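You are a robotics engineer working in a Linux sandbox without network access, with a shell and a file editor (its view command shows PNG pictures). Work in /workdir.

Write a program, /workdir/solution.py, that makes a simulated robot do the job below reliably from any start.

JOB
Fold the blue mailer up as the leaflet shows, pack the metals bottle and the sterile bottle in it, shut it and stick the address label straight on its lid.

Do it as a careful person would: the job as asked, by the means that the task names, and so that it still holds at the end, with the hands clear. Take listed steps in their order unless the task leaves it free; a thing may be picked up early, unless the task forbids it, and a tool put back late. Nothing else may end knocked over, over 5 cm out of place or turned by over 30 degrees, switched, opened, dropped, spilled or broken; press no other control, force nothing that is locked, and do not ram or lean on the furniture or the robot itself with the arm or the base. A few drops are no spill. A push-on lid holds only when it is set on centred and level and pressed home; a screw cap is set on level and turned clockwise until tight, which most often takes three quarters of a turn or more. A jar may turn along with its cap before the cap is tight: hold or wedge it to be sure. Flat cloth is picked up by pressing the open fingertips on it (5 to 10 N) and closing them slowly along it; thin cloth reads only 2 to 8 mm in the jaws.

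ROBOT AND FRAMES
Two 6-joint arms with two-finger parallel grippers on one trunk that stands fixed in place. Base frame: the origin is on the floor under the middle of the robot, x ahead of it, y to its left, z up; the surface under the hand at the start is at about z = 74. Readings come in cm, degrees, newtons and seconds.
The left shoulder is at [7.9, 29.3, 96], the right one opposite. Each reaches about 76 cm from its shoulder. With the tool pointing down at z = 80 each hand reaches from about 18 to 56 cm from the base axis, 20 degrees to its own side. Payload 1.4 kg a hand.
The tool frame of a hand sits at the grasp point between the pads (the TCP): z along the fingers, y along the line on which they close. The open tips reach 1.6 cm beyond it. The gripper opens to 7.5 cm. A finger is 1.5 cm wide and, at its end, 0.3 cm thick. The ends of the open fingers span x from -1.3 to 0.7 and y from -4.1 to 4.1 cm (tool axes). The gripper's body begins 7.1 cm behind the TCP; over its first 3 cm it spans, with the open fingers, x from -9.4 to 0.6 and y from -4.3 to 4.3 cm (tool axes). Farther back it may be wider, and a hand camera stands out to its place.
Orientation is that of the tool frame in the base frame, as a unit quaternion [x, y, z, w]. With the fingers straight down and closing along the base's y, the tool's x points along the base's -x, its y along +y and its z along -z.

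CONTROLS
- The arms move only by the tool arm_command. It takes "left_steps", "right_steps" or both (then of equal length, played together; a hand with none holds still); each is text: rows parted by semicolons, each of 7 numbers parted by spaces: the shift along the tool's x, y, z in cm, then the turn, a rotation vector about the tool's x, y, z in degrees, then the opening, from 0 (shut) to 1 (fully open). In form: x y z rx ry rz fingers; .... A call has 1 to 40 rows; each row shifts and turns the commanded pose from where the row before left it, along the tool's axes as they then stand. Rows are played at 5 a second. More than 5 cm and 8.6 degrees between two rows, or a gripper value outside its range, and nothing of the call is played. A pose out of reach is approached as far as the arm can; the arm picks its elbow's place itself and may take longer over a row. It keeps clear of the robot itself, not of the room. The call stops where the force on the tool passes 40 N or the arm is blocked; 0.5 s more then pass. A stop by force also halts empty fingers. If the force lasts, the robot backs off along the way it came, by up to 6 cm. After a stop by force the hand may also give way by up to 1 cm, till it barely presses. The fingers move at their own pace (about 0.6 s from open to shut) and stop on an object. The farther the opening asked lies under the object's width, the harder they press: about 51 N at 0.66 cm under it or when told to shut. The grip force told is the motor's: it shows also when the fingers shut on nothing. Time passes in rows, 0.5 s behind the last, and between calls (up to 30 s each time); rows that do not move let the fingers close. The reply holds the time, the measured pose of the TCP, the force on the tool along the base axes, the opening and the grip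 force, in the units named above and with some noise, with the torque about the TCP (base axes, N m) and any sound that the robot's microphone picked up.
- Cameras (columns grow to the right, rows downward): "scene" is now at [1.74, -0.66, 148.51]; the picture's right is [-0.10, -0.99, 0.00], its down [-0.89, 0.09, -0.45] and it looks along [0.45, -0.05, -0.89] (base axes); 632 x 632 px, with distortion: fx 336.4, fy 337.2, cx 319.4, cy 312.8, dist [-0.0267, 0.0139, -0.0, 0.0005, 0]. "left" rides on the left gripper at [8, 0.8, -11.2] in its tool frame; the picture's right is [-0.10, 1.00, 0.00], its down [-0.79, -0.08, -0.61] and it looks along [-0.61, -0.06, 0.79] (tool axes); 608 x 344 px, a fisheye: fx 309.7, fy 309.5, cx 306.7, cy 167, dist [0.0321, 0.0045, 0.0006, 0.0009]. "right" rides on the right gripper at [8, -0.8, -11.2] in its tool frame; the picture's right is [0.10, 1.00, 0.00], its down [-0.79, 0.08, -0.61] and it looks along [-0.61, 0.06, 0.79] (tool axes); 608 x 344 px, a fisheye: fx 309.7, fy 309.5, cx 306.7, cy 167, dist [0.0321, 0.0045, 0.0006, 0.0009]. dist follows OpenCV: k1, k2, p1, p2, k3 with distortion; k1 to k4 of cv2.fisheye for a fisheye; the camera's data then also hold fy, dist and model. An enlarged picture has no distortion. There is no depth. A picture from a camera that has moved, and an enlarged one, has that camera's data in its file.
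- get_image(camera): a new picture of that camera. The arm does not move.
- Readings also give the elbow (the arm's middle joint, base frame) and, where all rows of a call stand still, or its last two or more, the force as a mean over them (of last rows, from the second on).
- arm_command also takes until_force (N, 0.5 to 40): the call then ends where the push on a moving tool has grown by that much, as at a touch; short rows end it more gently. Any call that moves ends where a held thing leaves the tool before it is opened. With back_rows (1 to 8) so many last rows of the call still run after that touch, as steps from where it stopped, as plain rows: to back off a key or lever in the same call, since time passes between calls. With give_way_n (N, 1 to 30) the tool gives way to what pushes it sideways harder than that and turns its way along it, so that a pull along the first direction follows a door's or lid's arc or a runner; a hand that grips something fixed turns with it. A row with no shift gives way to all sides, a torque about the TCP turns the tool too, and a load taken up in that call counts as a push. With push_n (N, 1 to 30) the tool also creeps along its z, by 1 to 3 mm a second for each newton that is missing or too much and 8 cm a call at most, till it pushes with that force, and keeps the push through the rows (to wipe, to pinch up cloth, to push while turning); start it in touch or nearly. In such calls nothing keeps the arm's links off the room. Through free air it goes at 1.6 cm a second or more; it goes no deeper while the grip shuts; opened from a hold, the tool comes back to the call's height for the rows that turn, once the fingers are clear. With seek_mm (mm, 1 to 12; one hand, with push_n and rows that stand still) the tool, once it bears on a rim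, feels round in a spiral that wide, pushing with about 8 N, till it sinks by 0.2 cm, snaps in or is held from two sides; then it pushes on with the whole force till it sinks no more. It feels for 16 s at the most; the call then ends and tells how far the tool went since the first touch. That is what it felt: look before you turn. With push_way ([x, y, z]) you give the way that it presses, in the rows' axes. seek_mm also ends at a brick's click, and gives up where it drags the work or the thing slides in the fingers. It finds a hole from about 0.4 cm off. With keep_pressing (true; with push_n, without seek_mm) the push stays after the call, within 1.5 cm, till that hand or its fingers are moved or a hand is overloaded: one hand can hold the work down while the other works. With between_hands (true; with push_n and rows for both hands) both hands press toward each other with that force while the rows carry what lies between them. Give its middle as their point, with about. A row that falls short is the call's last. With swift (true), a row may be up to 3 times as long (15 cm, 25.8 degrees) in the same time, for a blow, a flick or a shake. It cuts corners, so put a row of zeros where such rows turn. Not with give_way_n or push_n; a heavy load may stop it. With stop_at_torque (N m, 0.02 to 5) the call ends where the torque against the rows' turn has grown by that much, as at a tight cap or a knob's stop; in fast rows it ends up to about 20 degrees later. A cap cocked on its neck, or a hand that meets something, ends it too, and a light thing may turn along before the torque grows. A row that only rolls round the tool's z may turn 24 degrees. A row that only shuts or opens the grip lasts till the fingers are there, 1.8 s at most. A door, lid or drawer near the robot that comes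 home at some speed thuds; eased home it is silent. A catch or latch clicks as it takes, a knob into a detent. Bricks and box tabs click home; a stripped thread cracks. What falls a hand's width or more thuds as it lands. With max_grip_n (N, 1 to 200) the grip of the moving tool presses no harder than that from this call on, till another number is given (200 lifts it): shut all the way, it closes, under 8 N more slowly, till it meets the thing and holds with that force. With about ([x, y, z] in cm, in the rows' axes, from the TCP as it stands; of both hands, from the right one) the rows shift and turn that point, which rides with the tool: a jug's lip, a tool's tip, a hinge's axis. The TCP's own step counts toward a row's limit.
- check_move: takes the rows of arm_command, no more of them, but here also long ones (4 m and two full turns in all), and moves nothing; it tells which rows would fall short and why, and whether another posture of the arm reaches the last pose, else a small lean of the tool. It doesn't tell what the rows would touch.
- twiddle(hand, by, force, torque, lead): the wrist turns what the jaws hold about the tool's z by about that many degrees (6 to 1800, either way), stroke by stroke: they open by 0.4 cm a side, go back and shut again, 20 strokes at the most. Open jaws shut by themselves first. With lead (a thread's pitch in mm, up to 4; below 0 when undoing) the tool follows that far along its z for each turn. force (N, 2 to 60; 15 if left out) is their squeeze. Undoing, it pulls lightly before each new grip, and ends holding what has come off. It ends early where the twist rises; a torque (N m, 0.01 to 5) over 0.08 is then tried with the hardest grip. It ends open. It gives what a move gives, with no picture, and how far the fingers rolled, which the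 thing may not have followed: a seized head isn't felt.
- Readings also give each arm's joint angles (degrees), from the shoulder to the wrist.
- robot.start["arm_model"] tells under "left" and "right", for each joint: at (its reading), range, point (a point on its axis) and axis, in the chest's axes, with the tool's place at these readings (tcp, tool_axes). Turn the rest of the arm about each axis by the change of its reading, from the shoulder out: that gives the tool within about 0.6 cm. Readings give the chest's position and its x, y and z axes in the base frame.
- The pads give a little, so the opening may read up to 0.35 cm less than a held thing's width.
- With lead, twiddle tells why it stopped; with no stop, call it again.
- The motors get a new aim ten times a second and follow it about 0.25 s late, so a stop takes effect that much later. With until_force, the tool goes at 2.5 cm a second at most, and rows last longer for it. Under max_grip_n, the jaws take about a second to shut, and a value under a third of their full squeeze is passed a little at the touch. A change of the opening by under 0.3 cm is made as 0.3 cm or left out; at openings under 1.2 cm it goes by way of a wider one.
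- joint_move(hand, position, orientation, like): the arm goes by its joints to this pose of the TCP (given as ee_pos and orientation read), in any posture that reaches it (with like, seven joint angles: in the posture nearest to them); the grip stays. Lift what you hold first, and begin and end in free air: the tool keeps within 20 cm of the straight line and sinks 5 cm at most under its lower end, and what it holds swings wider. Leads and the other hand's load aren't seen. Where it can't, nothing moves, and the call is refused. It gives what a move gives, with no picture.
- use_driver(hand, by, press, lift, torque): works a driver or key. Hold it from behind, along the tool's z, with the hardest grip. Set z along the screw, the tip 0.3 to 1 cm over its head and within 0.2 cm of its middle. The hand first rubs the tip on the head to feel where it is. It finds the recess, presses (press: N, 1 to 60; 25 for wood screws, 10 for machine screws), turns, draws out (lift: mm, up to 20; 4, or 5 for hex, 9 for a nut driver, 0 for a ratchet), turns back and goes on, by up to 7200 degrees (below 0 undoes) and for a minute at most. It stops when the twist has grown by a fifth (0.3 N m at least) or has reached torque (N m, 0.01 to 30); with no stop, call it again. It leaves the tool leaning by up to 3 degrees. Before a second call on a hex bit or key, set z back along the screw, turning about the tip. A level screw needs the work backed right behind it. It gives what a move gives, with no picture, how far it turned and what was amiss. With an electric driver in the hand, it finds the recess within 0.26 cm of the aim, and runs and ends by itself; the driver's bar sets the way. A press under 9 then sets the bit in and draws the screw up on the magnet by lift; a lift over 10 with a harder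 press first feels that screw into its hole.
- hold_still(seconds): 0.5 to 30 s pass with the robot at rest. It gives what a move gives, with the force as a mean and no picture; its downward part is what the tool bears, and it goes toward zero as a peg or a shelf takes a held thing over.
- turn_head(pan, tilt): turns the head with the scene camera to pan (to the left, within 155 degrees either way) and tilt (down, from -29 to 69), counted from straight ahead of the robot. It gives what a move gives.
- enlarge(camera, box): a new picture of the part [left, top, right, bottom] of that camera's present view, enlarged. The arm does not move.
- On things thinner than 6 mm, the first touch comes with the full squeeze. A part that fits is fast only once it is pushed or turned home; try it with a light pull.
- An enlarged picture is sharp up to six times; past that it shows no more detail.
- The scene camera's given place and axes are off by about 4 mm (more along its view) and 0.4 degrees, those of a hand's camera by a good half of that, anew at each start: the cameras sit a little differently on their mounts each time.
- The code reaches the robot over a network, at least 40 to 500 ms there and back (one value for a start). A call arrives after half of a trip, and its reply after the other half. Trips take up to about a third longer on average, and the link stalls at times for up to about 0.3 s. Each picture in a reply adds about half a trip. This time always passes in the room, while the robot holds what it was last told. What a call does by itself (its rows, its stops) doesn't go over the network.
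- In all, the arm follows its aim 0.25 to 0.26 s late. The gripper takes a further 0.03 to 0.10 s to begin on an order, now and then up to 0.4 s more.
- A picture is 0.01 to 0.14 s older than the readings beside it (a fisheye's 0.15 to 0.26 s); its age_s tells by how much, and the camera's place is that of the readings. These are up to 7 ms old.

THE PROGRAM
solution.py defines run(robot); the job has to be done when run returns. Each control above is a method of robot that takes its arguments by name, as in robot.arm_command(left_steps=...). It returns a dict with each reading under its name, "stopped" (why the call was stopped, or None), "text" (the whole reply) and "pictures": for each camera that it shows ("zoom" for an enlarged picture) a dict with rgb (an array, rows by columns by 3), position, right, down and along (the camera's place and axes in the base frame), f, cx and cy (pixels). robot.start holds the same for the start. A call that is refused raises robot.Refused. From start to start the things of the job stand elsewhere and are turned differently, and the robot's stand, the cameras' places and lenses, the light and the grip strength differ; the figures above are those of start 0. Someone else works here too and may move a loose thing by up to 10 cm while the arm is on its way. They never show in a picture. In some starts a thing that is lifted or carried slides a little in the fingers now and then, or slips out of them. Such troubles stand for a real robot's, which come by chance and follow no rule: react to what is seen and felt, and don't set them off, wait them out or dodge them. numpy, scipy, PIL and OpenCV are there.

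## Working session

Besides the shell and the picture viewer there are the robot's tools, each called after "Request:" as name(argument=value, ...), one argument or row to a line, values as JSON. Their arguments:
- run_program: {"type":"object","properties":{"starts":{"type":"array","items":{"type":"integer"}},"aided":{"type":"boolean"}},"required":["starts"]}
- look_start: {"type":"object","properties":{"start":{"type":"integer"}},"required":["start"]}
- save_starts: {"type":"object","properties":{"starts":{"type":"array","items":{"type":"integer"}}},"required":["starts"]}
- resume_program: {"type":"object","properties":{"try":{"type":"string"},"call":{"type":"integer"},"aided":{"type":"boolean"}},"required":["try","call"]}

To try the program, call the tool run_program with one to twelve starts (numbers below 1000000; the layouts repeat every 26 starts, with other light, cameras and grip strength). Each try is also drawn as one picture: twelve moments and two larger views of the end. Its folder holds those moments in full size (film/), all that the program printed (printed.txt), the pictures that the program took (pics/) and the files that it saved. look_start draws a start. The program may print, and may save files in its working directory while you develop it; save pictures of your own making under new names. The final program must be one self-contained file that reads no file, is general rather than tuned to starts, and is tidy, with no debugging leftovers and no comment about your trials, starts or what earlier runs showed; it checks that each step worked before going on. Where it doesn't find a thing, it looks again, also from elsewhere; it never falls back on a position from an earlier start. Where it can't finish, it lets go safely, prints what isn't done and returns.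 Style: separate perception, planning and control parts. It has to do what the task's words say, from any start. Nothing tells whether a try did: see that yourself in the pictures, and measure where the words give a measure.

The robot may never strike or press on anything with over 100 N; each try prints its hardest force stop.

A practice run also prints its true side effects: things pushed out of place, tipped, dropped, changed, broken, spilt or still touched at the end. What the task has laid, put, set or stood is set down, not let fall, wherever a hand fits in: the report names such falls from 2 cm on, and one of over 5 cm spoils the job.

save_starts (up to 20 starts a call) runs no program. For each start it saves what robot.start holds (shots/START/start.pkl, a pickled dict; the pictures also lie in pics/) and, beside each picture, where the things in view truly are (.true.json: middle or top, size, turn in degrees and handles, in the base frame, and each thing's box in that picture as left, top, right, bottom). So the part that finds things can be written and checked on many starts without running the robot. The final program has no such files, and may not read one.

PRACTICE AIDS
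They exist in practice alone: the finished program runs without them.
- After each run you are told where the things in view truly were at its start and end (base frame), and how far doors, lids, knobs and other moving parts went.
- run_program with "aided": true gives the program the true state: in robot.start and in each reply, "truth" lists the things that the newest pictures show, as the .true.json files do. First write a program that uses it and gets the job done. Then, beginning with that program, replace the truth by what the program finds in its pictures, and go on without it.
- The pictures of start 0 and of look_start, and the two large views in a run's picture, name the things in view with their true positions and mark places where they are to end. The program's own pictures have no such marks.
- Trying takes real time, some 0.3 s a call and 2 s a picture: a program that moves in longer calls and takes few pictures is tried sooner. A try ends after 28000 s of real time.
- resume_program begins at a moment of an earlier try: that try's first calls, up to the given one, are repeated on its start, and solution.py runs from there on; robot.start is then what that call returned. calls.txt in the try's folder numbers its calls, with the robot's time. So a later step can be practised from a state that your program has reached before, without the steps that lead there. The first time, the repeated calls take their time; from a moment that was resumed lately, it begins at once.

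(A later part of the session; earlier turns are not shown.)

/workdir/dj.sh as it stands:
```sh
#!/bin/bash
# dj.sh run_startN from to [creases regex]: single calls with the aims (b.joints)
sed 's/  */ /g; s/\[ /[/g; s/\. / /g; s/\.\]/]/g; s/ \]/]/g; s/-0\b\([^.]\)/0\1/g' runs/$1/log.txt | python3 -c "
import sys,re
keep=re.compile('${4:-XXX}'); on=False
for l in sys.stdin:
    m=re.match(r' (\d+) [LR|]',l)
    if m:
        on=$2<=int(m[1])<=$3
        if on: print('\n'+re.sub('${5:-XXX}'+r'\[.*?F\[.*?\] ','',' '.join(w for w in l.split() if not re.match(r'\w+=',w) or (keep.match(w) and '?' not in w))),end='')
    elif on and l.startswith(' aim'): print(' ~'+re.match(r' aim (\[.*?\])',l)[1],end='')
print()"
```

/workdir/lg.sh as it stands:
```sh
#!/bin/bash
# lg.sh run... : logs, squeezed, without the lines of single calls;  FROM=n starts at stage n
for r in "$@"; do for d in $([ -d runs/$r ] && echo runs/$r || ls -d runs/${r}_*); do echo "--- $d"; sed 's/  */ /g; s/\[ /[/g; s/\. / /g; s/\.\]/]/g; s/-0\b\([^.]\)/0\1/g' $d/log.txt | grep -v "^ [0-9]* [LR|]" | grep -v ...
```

Request:
run_program(
  starts=[2,6,11,24],
  aided=true,
)

```text
start 2: the program ran to its end; ended at 1600 s after 773 calls; force stops 0; side effects: none; picture: runs/124_start2/film.png
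truly, at the start (base frame, cm): blue mailer middle [39.0, -13.9, 74.1], turned -94.0 degrees; metals bottle middle [41.4, 19.5, 75.7], turned -75.0 degrees; blue mailer inside top [39.4, -13.9, 74.2], turned -94.0 degrees; sterile bottle middle [54.9, 20.7, 75.7], turned -139.0 degrees; address label middle [55.4, -36.9, 81.5], turned -125.0 degrees; blue mailer front wall middle [31.3, -13.3, 74.1], turned to 0.0 degrees (shut 90.0, open 0.0); blue mailer right front ear middle [30.6, -25.0, 74.1], turned to -0.0 degrees (shut 90.0, open 0.0); blue mailer right outer wall middle [38.2, -26.0, 74.1], turned to 0.0 degrees (shut 90.0, open 0.0); blue mailer right wall top middle [38.0, -28.7, 74.1], turned to 0.0 degrees (shut 90.0, open 0.0); blue mailer back wall middle [46.8, -14.5, 74.1], turned to -0.0 degrees (shut 90.0, open 0.0); blue mailer right back ear middle [45.8, -26.1, 74.1], turned to 0.0 degrees (shut 90.0, open 0.0); blue mailer left front ear middle [32.3, -1.8, 74.1], turned to -0.0 degrees (shut 90.0, open 0.0); blue mailer right inner wall middle [37.8, -31.4, 74.1], turned to 0.0 degrees (shut 90.0, open 0.0); blue mailer left outer wall middle [39.9, -1.8, 74.1], turned to 0.0 degrees (shut 90.0, open 0.0); blue mailer left inner wall middle [40.3, 3.6, 74.1], turned to 0.0 degrees (shut 90.0, open 0.0); blue mailer left wall top middle [40.1, 0.9, 74.1], turned to 0.0 degrees (shut 90.0, open 0.0)
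truly, at the end (base frame, cm): blue mailer middle [42.1, -1.4, 74.1], turned -94.0 degrees; metals bottle middle [42.0, -4.0, 75.9], turned -86.0 degrees; blue mailer inside top [42.5, -1.4, 74.2], turned -94.0 degrees; sterile bottle middle [43.9, 0.6, 75.9], turned -94.0 degrees; address label middle [55.4, -36.9, 81.5], turned -125.0 degrees; blue mailer right lid wing middle [42.8, -10.1, 83.3], turned to 92.6 degrees (shut 90.0, open 0.0); blue mailer right wall top middle [41.4, -10.7, 79.1], turned to 94.5 degrees (shut 90.0, open 0.0); blue mailer right outer wall middle [41.4, -11.0, 76.6], turned to 89.5 degrees (shut 90.0, open 0.0); blue mailer right inner wall middle [41.4, -10.4, 76.6], turned to 84.7 degrees (shut 90.0, open 0.0); blue mailer tuck flap middle [40.9, -1.3, 88.4], turned to 69.2 degrees (shut 90.0, open 0.0); blue mailer left lid wing middle [44.2, 7.0, 83.3], turned to 98.7 degrees (shut 90.0, open 0.0); blue mailer left wall top middle [42.8, 8.0, 79.1], turned to 84.9 degrees (shut 90.0, open 0.0); blue mailer lid middle [45.3, -1.6, 83.8], turned to 24.1 degrees (shut 90.0, open 0.0); blue mailer left outer wall middle [42.8, 8.2, 76.6], turned to 89.5 degrees (shut 90.0, open 0.0); blue mailer left inner wall middle [42.8, 7.7, 76.7], turned to 94.2 degrees (shut 90.0, open 0.0); label feeder middle [58.9, -39.4, 77.7], turned -125.0 degrees
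truly, parts that move: blue mailer front wall turns from 90 (shut) to 0 (open) degrees: 0 at the start, 0 to 162.2 on the way, 89.9 at the end; blue mailer right front ear turns from 90 (shut) to 0 (open) degrees: -0 at the start, -72.6 to 155 on the way, 89.5 at the end; blue mailer right outer wall turns from 90 (shut) to 0 (open) degrees: 0 at the start, -5.2 to 90.6 on the way, 89.5 at the end; blue mailer right wall top turns from 90 (shut) to 0 (open) degrees: 0 at the start, -1.3 to 101.4 on the way, 94.5 at the end; blue mailer back wall turns from 90 (shut) to 0 (open) degrees: -0 at the start, -0.2 to 156.7 on the way, 90.2 at the end; blue mailer right back ear turns from 90 (shut) to 0 (open) degrees: 0 at the start, -37.9 to 149.1 on the way, 89.5 at the end; blue mailer left front ear turns from 90 (shut) to 0 (open) degrees: -0 at the start, -72.6 to 150.9 on the way, 89.5 at the end; blue mailer right inner wall turns from 90 (shut) to 0 (open) degrees: 0 at the start, 0 to 110 on the way, 84.7 at the end
GAVE UP 8 shutting the lid #773 the lid does not stay shut

start 6: the program ran to its end; ended at 1604 s after 790 calls; force stops 0; side effects: none; picture: runs/124_start6/film.png
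truly, at the start (base frame, cm): blue mailer middle [39.0, 12.2, 74.1], turned -99.0 degrees; metals bottle middle [44.2, 32.5, 75.9], turned -60.0 degrees; blue mailer inside top [39.4, 12.2, 74.2], turned -99.0 degrees; sterile bottle middle [55.3, 30.4, 75.7], turned -34.0 degrees; address label middle [45.3, -30.7, 81.5], turned -58.0 degrees; blue mailer right front ear middle [29.7, 1.9, 74.1], turned to -0.0 degrees (shut 90.0, open 0.0); blue mailer right inner wall middle [36.4, -5.1, 74.1], turned to 0.0 degrees (shut 90.0, open 0.0); blue mailer right wall top middle [36.8, -2.4, 74.1], turned to 0.0 degrees (shut 90.0, open 0.0); blue mailer right outer wall middle [37.2, 0.3, 74.1], turned to 0.0 degrees (shut 90.0, open 0.0); blue mailer left front ear middle [33.2, 24.9, 74.1], turned to -0.0 degrees (shut 90.0, open 0.0); blue mailer left wall top middle [41.3, 26.9, 74.1], turned to -0.0 degrees (shut 90.0, open 0.0); blue mailer left inner wall middle [41.7, 29.5, 74.1], turned to -0.0 degrees (shut 90.0, open 0.0); blue mailer left outer wall middle [40.9, 24.2, 74.1], turned to -0.0 degrees (shut 90.0, open 0.0); blue mailer front wall middle [31.4, 13.4, 74.1], turned to -0.0 degrees (shut 90.0, open 0.0); blue mailer right back ear middle [44.8, -0.4, 74.1], turned to 0.0 degrees (shut 90.0, open 0.0); blue mailer left back ear middle [48.4, 22.6, 74.1], turned to 0.0 degrees (shut 90.0, open 0.0)
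truly, at the end (base frame, cm): blue mailer middle [42.7, 3.3, 74.1], turned -90.0 degrees; metals bottle middle [44.2, 0.3, 75.9], turned -86.0 degrees; blue mailer inside top [43.1, 3.3, 74.2], turned -90.0 degrees; sterile bottle middle [43.7, 6.2, 75.9], turned -85.0 degrees; address label middle [45.3, -30.7, 81.5], turned -58.0 degrees; blue mailer right lid wing middle [44.1, -5.4, 83.3], turned to 93.7 degrees (shut 90.0, open 0.0); label feeder middle [49.0, -28.4, 77.7], turned -58.0 degrees; blue mailer right wall top middle [42.7, -6.1, 79.1], turned to 84.3 degrees (shut 90.0, open 0.0); blue mailer right outer wall middle [42.7, -6.3, 76.6], turned to 89.5 degrees (shut 90.0, open 0.0); blue mailer right inner wall middle [42.7, -5.8, 76.7], turned to 94.8 degrees (shut 90.0, open 0.0); blue mailer tuck flap middle [41.6, 3.2, 88.8], turned to 58.7 degrees (shut 90.0, open 0.0); blue mailer lid middle [45.9, 3.3, 83.8], turned to 24.3 degrees (shut 90.0, open 0.0); blue mailer left lid wing middle [44.1, 11.7, 83.3], turned to 99.5 degrees (shut 90.0, open 0.0); blue mailer left wall top middle [42.7, 12.6, 79.1], turned to 93.6 degrees (shut 90.0, open 0.0); blue mailer left outer wall middle [42.7, 12.9, 76.6], turned to 89.5 degrees (shut 90.0, open 0.0); blue mailer left inner wall middle [42.7, 12.3, 76.6], turned to 85.6 degrees (shut 90.0, open 0.0)
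truly, parts that move: blue mailer right front ear turns from 90 (shut) to 0 (open) degrees: -0 at the start, -68.6 to 151.7 on the way, 89.5 at the end; blue mailer right inner wall turns from 90 (shut) to 0 (open) degrees: 0 at the start, 0 to 127.1 on the way, 94.8 at the end; blue mailer right wall top turns from 90 (shut) to 0 (open) degrees: 0 at the start, 0 to 87.3 on the way, 84.3 at the end; blue mailer right outer wall turns from 90 (shut) to 0 (open) degrees: 0 at the start, 0 to 90.6 on the way, 89.5 at the end; blue mailer left front ear turns from 90 (shut) to 0 (open) degrees: -0 at the start, -68.6 to 148.7 on the way, 89.5 at the end; blue mailer left wall top turns from 90 (shut) to 0 (open) degrees: -0 at the start, -1.3 to 101.4 on the way, 93.6 at the end; blue mailer left inner wall turns from 90 (shut) to 0 (open) degrees: -0 at the start, -0 to 108.4 on the way, 85.6 at the end; blue mailer left outer wall turns from 90 (shut) to 0 (open) degrees: -0 at the start, -5.1 to 90.6 on the way, 89.5 at the end
GAVE UP 8 shutting the lid #790 the lid does not stay shut

start 11: the program ran to its end; ended at 1516 s after 714 calls; force stops 0; side effects: none; picture: runs/124_start11/film.png
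truly, at the start (base frame, cm): blue mailer middle [49.0, 23.0, 74.1], turned -150.0 degrees; metals bottle middle [44.3, 42.3, 75.7], turned -173.0 degrees; blue mailer inside top [49.2, 22.7, 74.2], turned -150.0 degrees; sterile bottle middle [62.5, 44.5, 75.7], turned 169.0 degrees; address label middle [52.5, -17.0, 81.5], turned -126.0 degrees; blue mailer right inner wall middle [33.9, 14.1, 74.1], turned to 0.0 degrees (shut 90.0, open 0.0); blue mailer right wall top middle [36.2, 15.5, 74.1], turned to 0.0 degrees (shut 90.0, open 0.0); blue mailer right front ear middle [35.1, 23.7, 74.1], turned to -0.0 degrees (shut 90.0, open 0.0); blue mailer right back ear middle [42.8, 10.5, 74.1], turned to 0.0 degrees (shut 90.0, open 0.0); blue mailer right outer wall middle [38.6, 16.9, 74.1], turned to 0.0 degrees (shut 90.0, open 0.0); blue mailer right lid wing middle [47.8, 4.1, 74.1], turned to 0.0 degrees (shut 90.0, open 0.0); blue mailer front wall middle [45.1, 29.7, 74.1], turned to 0.0 degrees (shut 90.0, open 0.0); blue mailer back wall middle [52.9, 16.3, 74.1], turned to -0.0 degrees (shut 90.0, open 0.0); blue mailer lid middle [56.8, 9.7, 74.1], turned to -0.0 degrees (shut 90.0, open 0.0); blue mailer left front ear middle [55.2, 35.5, 74.1], turned to -0.0 degrees (shut 90.0, open 0.0); blue mailer tuck flap middle [60.6, 3.3, 74.1], turned to -0.0 degrees (shut 90.0, open 0.0)
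truly, at the end (base frame, cm): blue mailer middle [42.0, -1.5, 74.1], turned -90.0 degrees; address label middle [42.2, -4.0, 79.0], turned -90.0 degrees; blue mailer right wall top middle [41.9, -10.9, 79.1], turned to 86.8 degrees (shut 90.0, open 0.0); blue mailer left wall top middle [42.1, 7.9, 79.1], turned to 86.0 degrees (shut 90.0, open 0.0); blue mailer right front ear middle [38.9, -10.9, 76.5], turned to 89.5 degrees (shut 90.0, open 0.0); blue mailer left front ear middle [39.0, 7.9, 76.5], turned to 89.5 degrees (shut 90.0, open 0.0); blue mailer right outer wall middle [41.9, -11.1, 76.6], turned to 89.5 degrees (shut 90.0, open 0.0); blue mailer right inner wall middle [41.9, -10.6, 76.7], turned to 92.3 degrees (shut 90.0, open 0.0); blue mailer right lid wing middle [41.8, -10.2, 77.1], turned to 93.2 degrees (shut 90.0, open 0.0); blue mailer left outer wall middle [42.1, 8.1, 76.6], turned to 89.5 degrees (shut 90.0, open 0.0); blue mailer left inner wall middle [42.1, 7.6, 76.7], turned to 93.2 degrees (shut 90.0, open 0.0); blue mailer left lid wing middle [41.9, 6.9, 77.1], turned to 101.5 degrees (shut 90.0, open 0.0); label feeder middle [55.9, -19.5, 77.7], turned -126.0 degrees; blue mailer lid middle [42.0, -1.5, 78.9], turned to 91.0 degrees (shut 90.0, open 0.0); blue mailer front wall middle [36.7, -1.5, 76.6], turned to 89.2 degrees (shut 90.0, open 0.0); blue mailer tuck flap middle [36.9, -1.5, 76.5], turned to 88.5 degrees (shut 90.0, open 0.0)
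truly, parts that move: blue mailer right inner wall turns from 90 (shut) to 0 (open) degrees: 0 at the start, 0 to 93.7 on the way, 92.3 at the end; blue mailer right wall top turns from 90 (shut) to 0 (open) degrees: 0 at the start, -1.4 to 102.1 on the way, 86.8 at the end; blue mailer right front ear turns from 90 (shut) to 0 (open) degrees: -0 at the start, -36.4 to 156.8 on the way, 89.5 at the end; blue mailer right back ear turns from 90 (shut) to 0 (open) degrees: 0 at the start, -22.6 to 150.8 on the way, 89.5 at the end; blue mailer right outer wall turns from 90 (shut) to 0 (open) degrees: 0 at the start, -0.1 to 90.6 on the way, 89.5 at the end; blue mailer right lid wing turns from 90 (shut) to 0 (open) degrees: 0 at the start, -5.7 to 172 on the way, 93.2 at the end; blue mailer front wall turns from 90 (shut) to 0 (open) degrees: 0 at the start, 0 to 151.8 on the way, 89.2 at the end; blue mailer back wall turns from 90 (shut) to 0 (open) degrees: -0 at the start, -0.2 to 152.2 on the way, 91.3 at the end
THROUGH #714

start 24: the program ran to its end; ended at 1914 s after 829 calls; force stops 0; side effects: none; picture: runs/124_start24/film.png
truly, at the start (base frame, cm): blue mailer middle [50.1, 5.5, 74.1], turned -130.0 degrees; metals bottle middle [49.1, 29.3, 75.7], turned 84.0 degrees; blue mailer inside top [50.4, 5.2, 74.2], turned -130.0 degrees; sterile bottle middle [57.2, 40.4, 75.7], turned -76.0 degrees; address label middle [63.7, -25.1, 81.5], turned -96.0 degrees; blue mailer right front ear middle [36.8, 1.6, 74.1], turned to -0.0 degrees (shut 90.0, open 0.0); blue mailer right inner wall middle [38.8, -7.8, 74.1], turned to 0.0 degrees (shut 90.0, open 0.0); blue mailer right wall top middle [40.5, -5.8, 74.1],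 turned to 0.0 degrees (shut 90.0, open 0.0); blue mailer front wall middle [44.2, 10.5, 74.1], turned to 0.0 degrees (shut 90.0, open 0.0); blue mailer right outer wall middle [42.3, -3.7, 74.1], turned to 0.0 degrees (shut 90.0, open 0.0); blue mailer left front ear middle [51.8, 19.3, 74.1], turned to -0.0 degrees (shut 90.0, open 0.0); blue mailer right back ear middle [48.4, -8.3, 74.1], turned to 0.0 degrees (shut 90.0, open 0.0); blue mailer left outer wall middle [58.0, 14.7, 74.1], turned to 0.0 degrees (shut 90.0, open 0.0); blue mailer left wall top middle [59.7, 16.8, 74.1], turned to 0.0 degrees (shut 90.0, open 0.0); blue mailer left inner wall middle [61.5, 18.8, 74.1], turned to 0.0 degrees (shut 90.0, open 0.0); blue mailer right lid wing middle [55.2, -12.7, 74.1], turned to 0.0 degrees (shut 90.0, open 0.0)
truly, at the end (base frame, cm): blue mailer middle [40.2, 4.9, 74.1], turned -89.0 degrees; metals bottle middle [37.6, 7.7, 78.0], turned 90.0 degrees; blue mailer inside top [40.6, 4.9, 74.2], turned -89.0 degrees; sterile bottle middle [41.6, 3.0, 75.9], turned -79.0 degrees; address label middle [63.7, -25.1, 81.5], turned -96.0 degrees; blue mailer right lid wing middle [41.7, -3.5, 83.3], turned to 98.8 degrees (shut 90.0, open 0.0); blue mailer right wall top middle [40.3, -4.4, 79.1], turned to 83.5 degrees (shut 90.0, open 0.0); blue mailer right outer wall middle [40.3, -4.7, 76.6], turned to 89.5 degrees (shut 90.0, open 0.0); blue mailer right inner wall middle [40.3, -4.2, 76.7], turned to 95.6 degrees (shut 90.0, open 0.0); blue mailer tuck flap middle [39.0, 4.9, 88.9], turned to 56.8 degrees (shut 90.0, open 0.0); blue mailer left lid wing middle [41.5, 13.6, 83.2], turned to 92.7 degrees (shut 90.0, open 0.0); blue mailer left wall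 top middle [40.1, 14.3, 79.1], turned to 91.6 degrees (shut 90.0, open 0.0); blue mailer lid middle [43.3, 5.0, 83.8], turned to 24.2 degrees (shut 90.0, open 0.0); blue mailer left front ear middle [37.1, 14.3, 76.4], turned to 89.5 degrees (shut 90.0, open 0.0); blue mailer left outer wall middle [40.1, 14.5, 76.6], turned to 89.5 degrees (shut 90.0, open 0.0); blue mailer left inner wall middle [40.1, 14.0, 76.6], turned to 87.5 degrees (shut 90.0, open 0.0)
truly, parts that move: blue mailer right front ear turns from 90 (shut) to 0 (open) degrees: -0 at the start, -0.3 to 155 on the way, 89.5 at the end; blue mailer right inner wall turns from 90 (shut) to 0 (open) degrees: 0 at the start, 0 to 125.9 on the way, 95.6 at the end; blue mailer right wall top turns from 90 (shut) to 0 (open) degrees: 0 at the start, 0 to 86.8 on the way, 83.5 at the end; blue mailer front wall turns from 90 (shut) to 0 (open) degrees: 0 at the start, 0 to 136.4 on the way, 90.2 at the end; blue mailer right outer wall turns from 90 (shut) to 0 (open) degrees: 0 at the start, 0 to 90.6 on the way, 89.5 at the end; blue mailer left front ear turns from 90 (shut) to 0 (open) degrees: -0 at the start, -0 to 157.4 on the way, 89.5 at the end; blue mailer right back ear turns from 90 (shut) to 0 (open) degrees: 0 at the start, -31.4 to 143.3 on the way, 89.5 at the end; blue mailer left outer wall turns from 90 (shut) to 0 (open) degrees: 0 at the start, -5.7 to 90.6 on the way, 89.5 at the end
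GAVE UP 8 shutting the lid #829 the lid does not stay shut
```

```bash
cd /workdir; FROM=8 W=170 ./lg.sh 124 | grep -v "label#\|stray"
```

```text
--- runs/124_start11
== 8 shutting the lid
 side#630 lid=-1(2) tuck=58(57)
 look#640 (43.3 -1.9 -94)d[-0.2 -0.2]+0 ov0.97 lid=32 RW=93(102)
 side#643 lid=32(32) tuck=59(48)
 shut#643-669 right
 look#672 (41.7 -1.8 -90)d[-0.2 -0.1]0 ov0.98 lid=92(46) RW=93(102)
 side#675 lid=92(87) tuck=88(78)
 done #675 t0 cpu14
== 9 sticking the label on
 find#680 label [52 -17 234] d [-0.2 -0.2] 0
 look#713 (41.8 -1.6 -90)d[-0.2 -0.1]0 ov0.97 LW=102(92)
 done #714 t0 cpu7
--- runs/124_start2
== 8 shutting the lid
 side#607 lid=-1(2) tuck=59(54)
 tow#607-614 left -> [44 0 -92]
 look#617 (44.2 -0.6 -93)d[-0.5 -0.4]0 ov0.97 LW=99(109)
 look#626 (44.3 -0.7 -93)d[-0.5 -0.4]+0 ov0.97 lid=32? LW=99(109)
 side#629 lid=32(33) tuck=60(54)
 shut#629-659 left
 look#662 (43.4 -1.1 -91)d[-0.5 -0.3]+0 ov0.97 lid=24 LW=99(109)
 side#665 lid=24(24) tuck=62(54)
 shut#665-695 left
 look#698 (43.1 -1.3 -92)d[-0.5 -0.4]0 ov0.97 lid=24 tuck=67(57) LW=99(109)
 side#701 lid=24(24) tuck=67(60)
 shut#701-731 left
 look#734 (42.2 -1.5 -93)d[-0.5 -0.4]0 ov0.97 lid=24 LW=99(109)
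 side#737 lid=24(22) tuck=68(66)
 shut#737-767 left
 look#770 (41.6 -1.8 -94)d[-0.5 -0.4]0 ov0.97 lid=24 LW=99(109)
 side#773 lid=24(22) tuck=69(66)
GAVE UP the lid does not stay shut
--- runs/124_start24
== 8 shutting the lid
 side#639 lid=0(2) tuck=68(93)
 tow#639-646 right -> [46 4 -94]
 look#649 (46.9 4.2 -94)d[0.9 0.4]+0 ov0.96 tuck=68(96) RW=100(111)
 RESET 650 left [0 0.1 3.4 -1.7 1.2 0.3]
 STOP 664 stopped in row 5 (left hand): the held thing left the tool; the commanded pose is now the measured one
 look#667 (47.8 3.9 -92)d[0.8 0.4]+0 ov0.96 lid=31? tuck=68(94) RW=99(111)
 side#670 lid=31(30) tuck=68(45)
 shift#670-676 -> [46 6 -92]
 look#679 (46.1 6.0 -91)d[0.9 0.4]0 ov0.97 tuck=68(48) RW=99(111)
 shut#679-711 left
 look#714 (45.0 5.9 -89)d[0.8 0.4]+0 ov0.97 lid=24? tuck=64(53) RW=99(111)
 side#717 lid=24(22) tuck=64(42)
 shut#717-747 left
 look#750 (44.2 6.2 -91)d[0.8 0.5]0 ov0.98 lid=24 tuck=65(47) RW=99(111)
 side#753 lid=24(21) tuck=65(48)
 shut#753-785 left
 look#788 (43.1 6.2 -90)d[0.8 0.4]0 ov0.97 lid=24 tuck=67(51) RW=99(111)
 side#791 lid=24(22) tuck=67(45)
 shut#791-823 left
 look#826 (41.0 5.4 -90)d[0.8 0.5]-1 ov0.97 lid=24 RW=99(111)
 side#829 lid=24(22) tuck=57(39)
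GAVE UP the lid does not stay shut
--- runs/124_start6
== 8 shutting the lid
 side#624 lid=-1(2) tuck=54(60)
 look#635 (44.1 6.7 -93)d[0.3 -0.3]+1 ov0.96 lid=32?
 side#638 lid=32(30) tuck=55(42)
 shut#638-668 left
 look#671 (42.9 5.9 -93)d[0.3 -0.3]0 ov0.97 lid=24
 side#674 lid=24(24) tuck=52(36)
 shut#674-704 left
 look#707 (42.0 5.1 -93)d[0.3 -0.3]+0 ov0.97 lid=24? tuck=54(40)
 side#710 lid=24(22) tuck=54(45)
 shut#710-739 left
 look#742 (41.0 4.5 -90)d[0.3 -0.3]0 ov0.96 lid=24 tuck=67(48)
 side#745 lid=24(22) tuck=67(57)
 shift#745-751 -> [44 4 -90]
 look#754 (44.1 4.0 -90)d[0.3 -0.3]+0 ov0.97 
 shut#754-784 left
 look#787 (43.0 2.9 -90)d[0.3 -0.4]+0 ov0.97 lid=24
 side#790 lid=24(22) tuck=59(45)
GAVE UP the lid does not stay shut
```

```bash
cd /workdir && ./dj.sh 124_start2 629 659 'lid|tuck' R
```

```text
630 | [-0.4 0.5] 0 lid=32 tuck=60 ~[10.3 9 5.4]
632 | [-0.5 -0.1] -2 lid=32 tuck=60 ~[2.3 6 3.4]
633 | [-0.5 -0.1] -2 lid=32 tuck=60 ~[2.3 6 2.4]
634 | [-0.5 -0.1] -2 lid=32 tuck=60 ~[2.1 6 2.9]
635 | [-0.5 -0.1] -2 lid=32 tuck=60 ~[2 6 3]
636 L[4.3 -1 19.9]5.0/0 <31 F[-1 -1 -2] | [-0.5 -0.1] -2 lid=32 tuck=60 ~[4.3 -0.9 19.6]
637 L[4.4 -0.7 16.5]5.0/0 <30 F[0 0 2] | [-0.5 -0.1] -2 lid=32 tuck=60 ~[4.3 -0.9 16.6]
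638 L[4.4 -1.4 13.7]5.0/0 <30 F[-1 0 3] | [-0.5 0] -1 lid=35 tuck=62 ~[4.3 -1.3 13.9]
639 L[4.4 -2 12.2]5.3/0 <30 F[1 0 2] | [-0.5 0.1] -1 lid=42 tuck=71 ~[4.3 -2 12.2]
640 L[4.4 -1.3 10.4]6.4/1 <31 F[0 -3 3] | [-0.6 0.3] -1 lid=47 tuck=96 ~[4.3 -1.7 10.3]
641 L[4.4 -0.7 9.5]6.4/1 <31 F[-3 -8 2] | [-0.6 0.3] -1 lid=50 tuck=115 ~[4.3 -1.1 9.4]
642 L[4.4 -0.4 8.9]6.4/2 <30 F[-3 -9 1] | [-0.6 0.3] -1 lid=53 tuck=126 ~[4.3 -0.6 8.7]
643 L[3.9 0 7.9]6.1/0 <30 F[3 4 0] | [-0.5 0.3] -1 lid=37 tuck=117 ~[4.3 -1.2 7.8]
644 L[4 -0.1 7.9]6.1/0 <30 F[3 5 0] | [-0.5 0.3] -1 lid=37 tuck=116 ~[4.3 -1.2 7.8]
645 L[4.1 -0.3 7.9]6.1/0 <30 F[2 5 -1] | [-0.5 0.3] -1 lid=38 tuck=114 ~[4.3 -1.2 7.8]
646 L[4.3 -1.3 7.5]5.4/1 <32 F[2 5 0] | [-0.2 -0.2] -2 lid=41 tuck=114 ~[4.3 -1.9 6.8]
647 L[4.3 -1.4 7.5]5.4/1 <32 F[2 4 0] | [-0.2 -0.2] -2 lid=41 tuck=114 ~[4.3 -1.9 6.8]
648 L[4.4 -1.5 7.4]5.4/1 <32 F[1 4 0] | [-0.1 -0.2] -2 lid=41 tuck=114 ~[4.3 -1.9 6.8]
649 L[4.8 -1.2 7]5.0/2 <34 F[0 5 2] | [0.3 -0.4] -1 lid=42 tuck=119 ~[4.3 -2.1 6]
650 L[4.8 -1.3 6.9]5.0/3 <34 F[1 5 2] | [0.3 -0.4] -1 lid=42 tuck=119 ~[4.3 -2.1 6]
651 L[4.8 -1.3 6.9]5.0/3 <34 F[2 3 2] | [0.3 -0.4] -1 lid=43 tuck=119 ~[4.3 -2.1 6]
652 L[4.9 -0.2 7.6]5.0/3 <33 F[-1 -3 4] | [0.3 -0.2] 0 lid=36 tuck=120 ~[4.3 -2.6 6.2]
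653 L[4.7 -0.5 7.7]6.2/4 <31 F[-3 -3 6] | [0.3 -0.3] 0 lid=31 tuck=100 ~[4.3 -3.3 6.2]
654 L[4.6 -1.2 7.1]7.5/2 <31 F[-3 -3 8] | [0.3 -0.5] 0 lid=35 tuck=88 ~[4.3 -4 5.8]
655 L[4.7 -0.8 6.8]7.5/2 <31 F[-3 -2 8] | [0.3 -0.5] 0 lid=34 tuck=96 ~[4.3 -4.1 5.5]
656 L[4.7 -0.6 6.8]7.5/2 <31 F[-2 2 11] | [0.3 -0.5] 0 lid=34 tuck=98 ~[4.3 -4.1 5.4]
657 L[4.5 -0.6 9.5]7.5/0 <31 F[-1 -1 -2] | [0.1 -0.4] 2 lid=29 tuck=66 ~[4.7 -0.6 9.8]
658 L[4.7 -0.8 20.5]7.5/0 <31 F[-4 -6 -3] | [0.2 -0.4] 2 lid=24 tuck=62 ~[4.7 -0.6 20.8]
659 L[4.7 -0.9 20.5]7.5/0 <31 F[-3 -5 -2] | [0.2 -0.4] 2 lid=24 tuck=62 ~[10.3 9.4 5.9]
```

```bash
cd /workdir && ./dj.sh 123_start12 649 675 'lid|tuck' R; grep -n "class Shutting" -A150 p/30_planning.py
```

```text
650 | [0 -0.1] 0 lid=32 tuck=52 ~[10.3 9 5.4]
652 | [0 -0.3] -1 lid=32 tuck=52 ~[2.3 6 3.4]
653 | [0 -0.3] -1 lid=32 tuck=52 ~[2.3 6 2.4]
654 | [0 -0.3] -1 lid=32 tuck=52 ~[2.1 6.7 3]
655 | [0 -0.3] -1 lid=32 tuck=52 ~[2.2 6.8 2.9]
656 L[4.4 0.4 20.8]5.0/0 <31 F[0 -1 -3] | [0 -0.3] -1 lid=32 tuck=52 ~[4.3 0.4 20.1]
657 L[4.5 0.4 16.9]5.0/0 <30 F[1 1 2] | [0 -0.3] -1 lid=32 tuck=52 ~[4.3 0.4 17.1]
658 L[4.4 -0.2 14.5]5.0/0 <31 F[0 0 2] | [0 -0.3] -1 lid=32 tuck=52 ~[4.3 -0.4 14.5]
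659 L[4.4 -1.4 12.8]5.0/0 <30 F[0 0 2] | [-0.1 -0.2] -1 lid=41 tuck=55 ~[4.3 -1.5 12.6]
660 L[4.2 -1 10.3]6.3/1 <30 F[0 -3 3] | [-0.2 0.1] -2 lid=49 tuck=88 ~[4.3 -1.1 10.3]
661 L[4.1 -0.5 9.4]6.3/2 <30 F[-4 -7 2] | [-0.2 0.2] -2 lid=52 tuck=108 ~[4.3 -0.4 9.4]
662 L[4.1 -0.4 8.4]6.4/2 <30 F[-4 -10 2] | [-0.2 0.2] -2 lid=58 tuck=115 ~[4.3 0 8.7]
663 L[3.9 -1 7.1]6.1/1 <29 F[2 1 1] | [-0.2 0.2] -2 lid=68 tuck=115 ~[4.3 -0.6 7.8]
664 L[3.9 -0.9 7.3]6.1/2 <29 F[1 2 0] | [-0.2 0.2] -2 lid=68 tuck=115 ~[4.3 -0.6 7.8]
665 L[3.9 -0.9 7.4]6.1/2 <29 F[-1 -1 1] | [-0.2 0.2] -2 lid=67 tuck=115 ~[4.3 -0.6 7.8]
666 L[4 -1.6 6.6]5.4/2 <30 F[0 0 0] | [-0.2 0.2] -2 lid=73 tuck=115 ~[4.3 -1.2 6.8]
667 L[4 -1.8 5.7]5.2/2 <31 F[0 -2 0] | [-0.2 0.2] -2 lid=80 tuck=115 ~[4.3 -1.5 6]
668 L[4.1 -1.8 5.9]5.2/2 <30 F[-3 -5 2] | [-0.3 0.3] -3 lid=76 tuck=109 ~[4.3 -1.9 6.2]
669 L[4.1 -2.3 5.8]6.2/1 <29 F[-1 -2 3] | [-0.4 -0.2] -3 lid=81 tuck=97 ~[4.3 -2.6 6.2]
670 L[3.9 -3 5.4]7.5/1 <29 F[-1 -3 4] | [-0.5 -0.3] -5 lid=88 tuck=91 ~[4.3 -3.4 5.8]
671 L[4 -3.1 5.3]7.5/0 <29 F[-3 -4 7] | [-0.5 -0.4] -5 lid=91 tuck=89 ~[4.3 -3.4 5.5]
672 L[4 -3 5.5]7.5/0 <29 F[0 -1 11] | [-0.5 -0.4] -5 lid=91 tuck=89 ~[4.3 -3.5 5.4]
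673 L[3.9 -2.8 8.3]7.5/0 <29 F[-1 0 -1] | [-0.5 -0.4] -5 lid=91 tuck=89 ~[4 -3 8.5]
674 L[4 -3 19.3]7.5/0 <29 F[0 0 -2] | [-0.5 -0.4] -5 lid=91 tuck=89 ~[4 -3 19.5]
675 L[4 -3 19.4]7.5/0 <29 F[0 1 -2] | [-0.5 -0.4] -5 lid=91 tuck=89 ~[10.1 9.9 5.9]
576:class Shutting:
577-    """One finger leads the tuck flap in behind the front wall; the other follows on the lid and presses it home."""
578-
579-    ALONG = 4.3
580-    LEAN = 30
581-
582-    def __init__(self, mailer, hand):
583-        self.mailer, self.hand, self.u = mailer, hand, -SIDE[hand] * self.ALONG
584-        lid, tuck = mailer.angles['lid'] + mailer.angles['back'] - 90, mailer.angles['tuck']
585-        keys = [(20, tuck + 6), (42, tuck + 14), (48, 85), (50, 102), (52, 114), (60, 114), (67, 114), (73, 114)]
586-        self.keys = np.array([(lid, tuck), *np.maximum(keys, (lid + 2, tuck + 6))])
587-
588-    def _state(self, lid, tuck):
589-        return self.mailer.folded({'lid': lid + 90 - self.mailer.angles['back'], 'tuck': tuck})
590-
591-    def _leading(self, lid, tuck, off=0.0):
592-        """The front finger is so far off the tuck flap, or pushes on it as both creases need; the rear one keeps off the lid."""
593-        state = self._state(lid, tuck)
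594-        front, normal = state.on('tuck', self.u, 23.8, -0.3 - off), state.normal('lid')
595-        levers = [np.cross(X, front - state.on(name, *PANELS[name][1]))[1:] for name in ('lid', 'tuck')]
596-        torques = [crease_torque(name, state.angles[name], self.mailer.angles[name]) for name in ('lid', 'tuck')]
597-        tilt = max(np.interp(lid, (0, 45), (20, 5)), lid + tuck - 162)
598-        rear = state.on('lid', self.u, 16, -np.interp(lid, (55, 70), (1.5, 0.4)))
599-        gap = np.clip((rear - front) @ normal / (rot(X, tilt) @ Y @ normal), 5, 6.5)
600-        return by_finger(self.mailer, front, attitude(self.hand, self.LEAN, tilt, 90), gap, -Y, (0, *np.linalg.solve(levers, torques)))
601-
602-    def bending(self):
603-        """The fingertips straddle the tuck flap's crease, where they have the lever to bend the lid for the first time."""
604-        def aim(lid, off=0.0, load=0.0):
605-            state = self._state(lid, self.keys[0, 1] + 8 * load)
606-            push = load * np.array([0, -np.interp(lid, (0, 25), (1, 0)), -np.interp(lid, (0, 25, 60), (4.5, 3, 1.5))])
607-            return by_finger(self.mailer, state.on('tuck', 0, 22.3, -0.3 - off), attitude(self.hand, self.LEAN, 0, 90), 3, -Y, push)
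608-
609-        now = self.keys[0, 0]
610-        forth = [aim(lid, 0, 1) for lid in np.linspace(now + 4, 64, 8)]
611-        return [aim(now, 1.5).but(4 * Z), aim(now, 1.5)], forth, [aim(52, 0, 0.5), aim(40), aim(30, 1), aim(30, 1).but(5 * Z)]
612-
613-    def approach(self):
614-        near = self._leading(*self.keys[0], 2)
615-        return [near.but(3 * Z), near]
616-
617-    def leading(self):
618-        """Stretches of aims that bend the tuck flap ahead of the lid, so that its edge comes down behind the front wall."""
619-        return [[self._leading(*key) for key in np.linspace(a, b, 4)[1:]] for a, b in zip(self.keys, self.keys[1:])]
620-
621-    def pressing(self):
622-        """The rear finger takes the lid over before the front one leaves the tuck flap."""
623-        keys = [(76, 15, 5.1, 2, 4), (79, 6, 6.2, 0, 5), (85, 2, 7.5, 0, 6), (90, 0, 7.5, 0, 7), (91, 0, 7.5, 0, 10)]
624-        return [by_finger(self.mailer, self._state(lid, 90).on('lid', self.u, 16, -0.4), attitude(self.hand, self.LEAN, tilt, 90),
625-                          gap, Y, (0, back, -down)) for lid, tilt, gap, back, down in keys]
626-
627-    def needs(self):
628-        other = OTHER[self.hand]
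629-        stop = backstop(self.mailer, other)
630-        return {self.hand: self.approach() + [aims[-1] for aims in self.leading()[1::2]] + self.pressing()[-1:],
631-                other: [stop, *shifted(self.mailer, other, stop, [(5, 2, 2)])]}
632-
633-
634-# ---- Bottles and label ----
635-
636-def bottle_grip(bottle, hand, lean, end=0.0, askew=0.0, tilt=0.0):
637-    """Open jaws about a lying bottle, leaning toward one of its ends; they may be askew and tilted across it."""
638-    axes = rot(Z, end + askew) @ rot(Y, tilt) @ attitude(hand, 0, lean)
639-    return bottle.aim(np.array([0, 0.3 if end else -0.7, 2.1 + 2.5 * abs(sin(tilt))]) + TIP * axes[:, 2], axes, 7.0)
640-
641-
642-class Carry:
643-    """How a hand takes a bottle to a goal: the grip, and the bottle's places on the way as shifts from the goal."""
644-
645-    def __init__(self, hand, grip, goal, way):
646-        self.hand, self.grip, self.goal, self.way = hand, grip, goal, way
647-
648-    def taking(self, bottle):
649-        aim = bottle_grip(bottle, self.hand, *self.grip)
650-        return [aim.but(-9 * aim.axes[:, 2]), aim.but(2 * Z - 2.5 * aim.axes[:, 2]), aim]
651-
652-    def setting(self):
653-        lean, end, _, tilt = self.grip
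654-        aim = bottle_grip(self.goal, self.hand, lean, end).but(2.5 * abs(sin(tilt)) * Z, gap=0)
655-        return [aim.but(shift) for shift in self.way]
656-
657-
658-def plan_carry(chain, hand, bottle, goals, leans, balls):
659-    """The plainest grip with which a bottle can be taken to the first possible of some goals; None if there is none.
660-
661-    Each goal is a frame for the bottle with the shifts that lead to it.
662-    """
663-    grips = sorted(itertools.product(leans, (0, 180), (0, -15, 15, -30, 30), (0, -12, 12, -24, 24)),
664-                   key=lambda grip: abs(grip[0] - leans[0]) / 3 + abs(grip[2]) + 2 * abs(grip[3]))
665-
666-    def in_reach(aims):
667-        return all(room(chain, aim) > SPARE for aim in aims)
668-
669-    for grip in grips:
670-        taking = Carry(hand, grip, None, None).taking(bottle)
671-        if in_reach(taking) and all(clearance(chain, hand, aim, balls) > 0.6 for aim in taking):
672-            for goal, way in goals:
673-                carry = Carry(hand, grip, goal, way)
674-                if in_reach(carry.setting()):
675-                    return carry
676-    return None
677-
678-
679-def spots_aside(hand, bottle, bench, others, card, suits):
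680-    """Goals for a bottle that are clear of some points of card and that suit it, the best first."""
681-    spots = grid(np.arange(max(33, bench.edge + 7), 56, 3), -SIDE[hand] * np.arange(36, 53, 4), [TABLE])
682-    spots = [spot for spot in spots if distance([spot], others) > 7 and cdist([spot], card).min() > 7]
683-    spots.sort(key=lambda spot: abs(spot[0] - 44) / 2 - abs(spot[1]) + 0.1 * np.linalg.norm(spot - bottle.origin))
684-    frames = (Frame(*spot[:2], yaw) for spot in spots for yaw in (-90, 90, -60, 120, -120, 60))
685-    return [(frame, [4.3 * Z, 0.8 * Z, 0 * Z]) for frame in itertools.islice(filter(suits, frames), 24)]
686-
687-
688-def spots_inside(mailer, hand, u):
689-    """Goals for a bottle in the mailer, either way round; the way leads over the side wall, before the lid's wing."""
690-    side = SIDE[hand]
691-    way = [(side * 20 - u, -5, 4.3), (side * 15 - u, -5, 6.6), (0, -4.6, 6.6), (0, -0.9, 6.2), (0, 0, 2), (0, 0, CARD)]
692-    return [(Frame(*mailer.world((u, v, 0))[:2], mailer.yaw + turn), [mailer.way(*shift) for shift in way])
693-            for v, turn in ((0.3, 0), (0, 180))]
694-
695-
696-def is_inside(mailer, bottle):
697-    u, v, _ = mailer.local(bottle.origin)
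698-    return mailer.angles['front'] > 70 and abs(u) < 8 and abs(v) < 4
699-
700-
701-ASIDE_LEANS = (15, 0, 30, 45)
702-PACKING_LEANS = (40, 34)
703-SLOT = 2.9
704-
705-
706-def packing_needs(mailer, hand):
707-    return [aim for u in (-SLOT, SLOT)
708-            for aim in Carry(hand, (PACKING_LEANS[0], 0, 0, 0), *spots_inside(mailer, hand, u)[0]).setting()[::2]]
709-
710-
711-class LabelGrip:
712-    """A pinch on the label's free end by its faces, with the hand's camera on its outer side.
713-
714-    The jaws lie in a plane through that end, which rises toward the hand by the pitch and is twisted about the
715-    label's length. In this plane the fingers are turned by the heading.
716-    """
717-
718-    DEPTH = 1.4
719-    DROOP = 6.0
720-
721-    def __init__(self, hand, heading, pitch, twist=0.0):
722-        side = SIDE[hand]
723-        self.hand, self.heading, self.pitch = hand, heading, pitch
724-        self.along = rot(X, -pitch) @ Y
725-        self.axes = (rot(X, -pitch) @ rot(Y, side * twist) @ rot(Z, side * heading)
726-                     @ np.column_stack([side * X, -side * Z, Y]))
```

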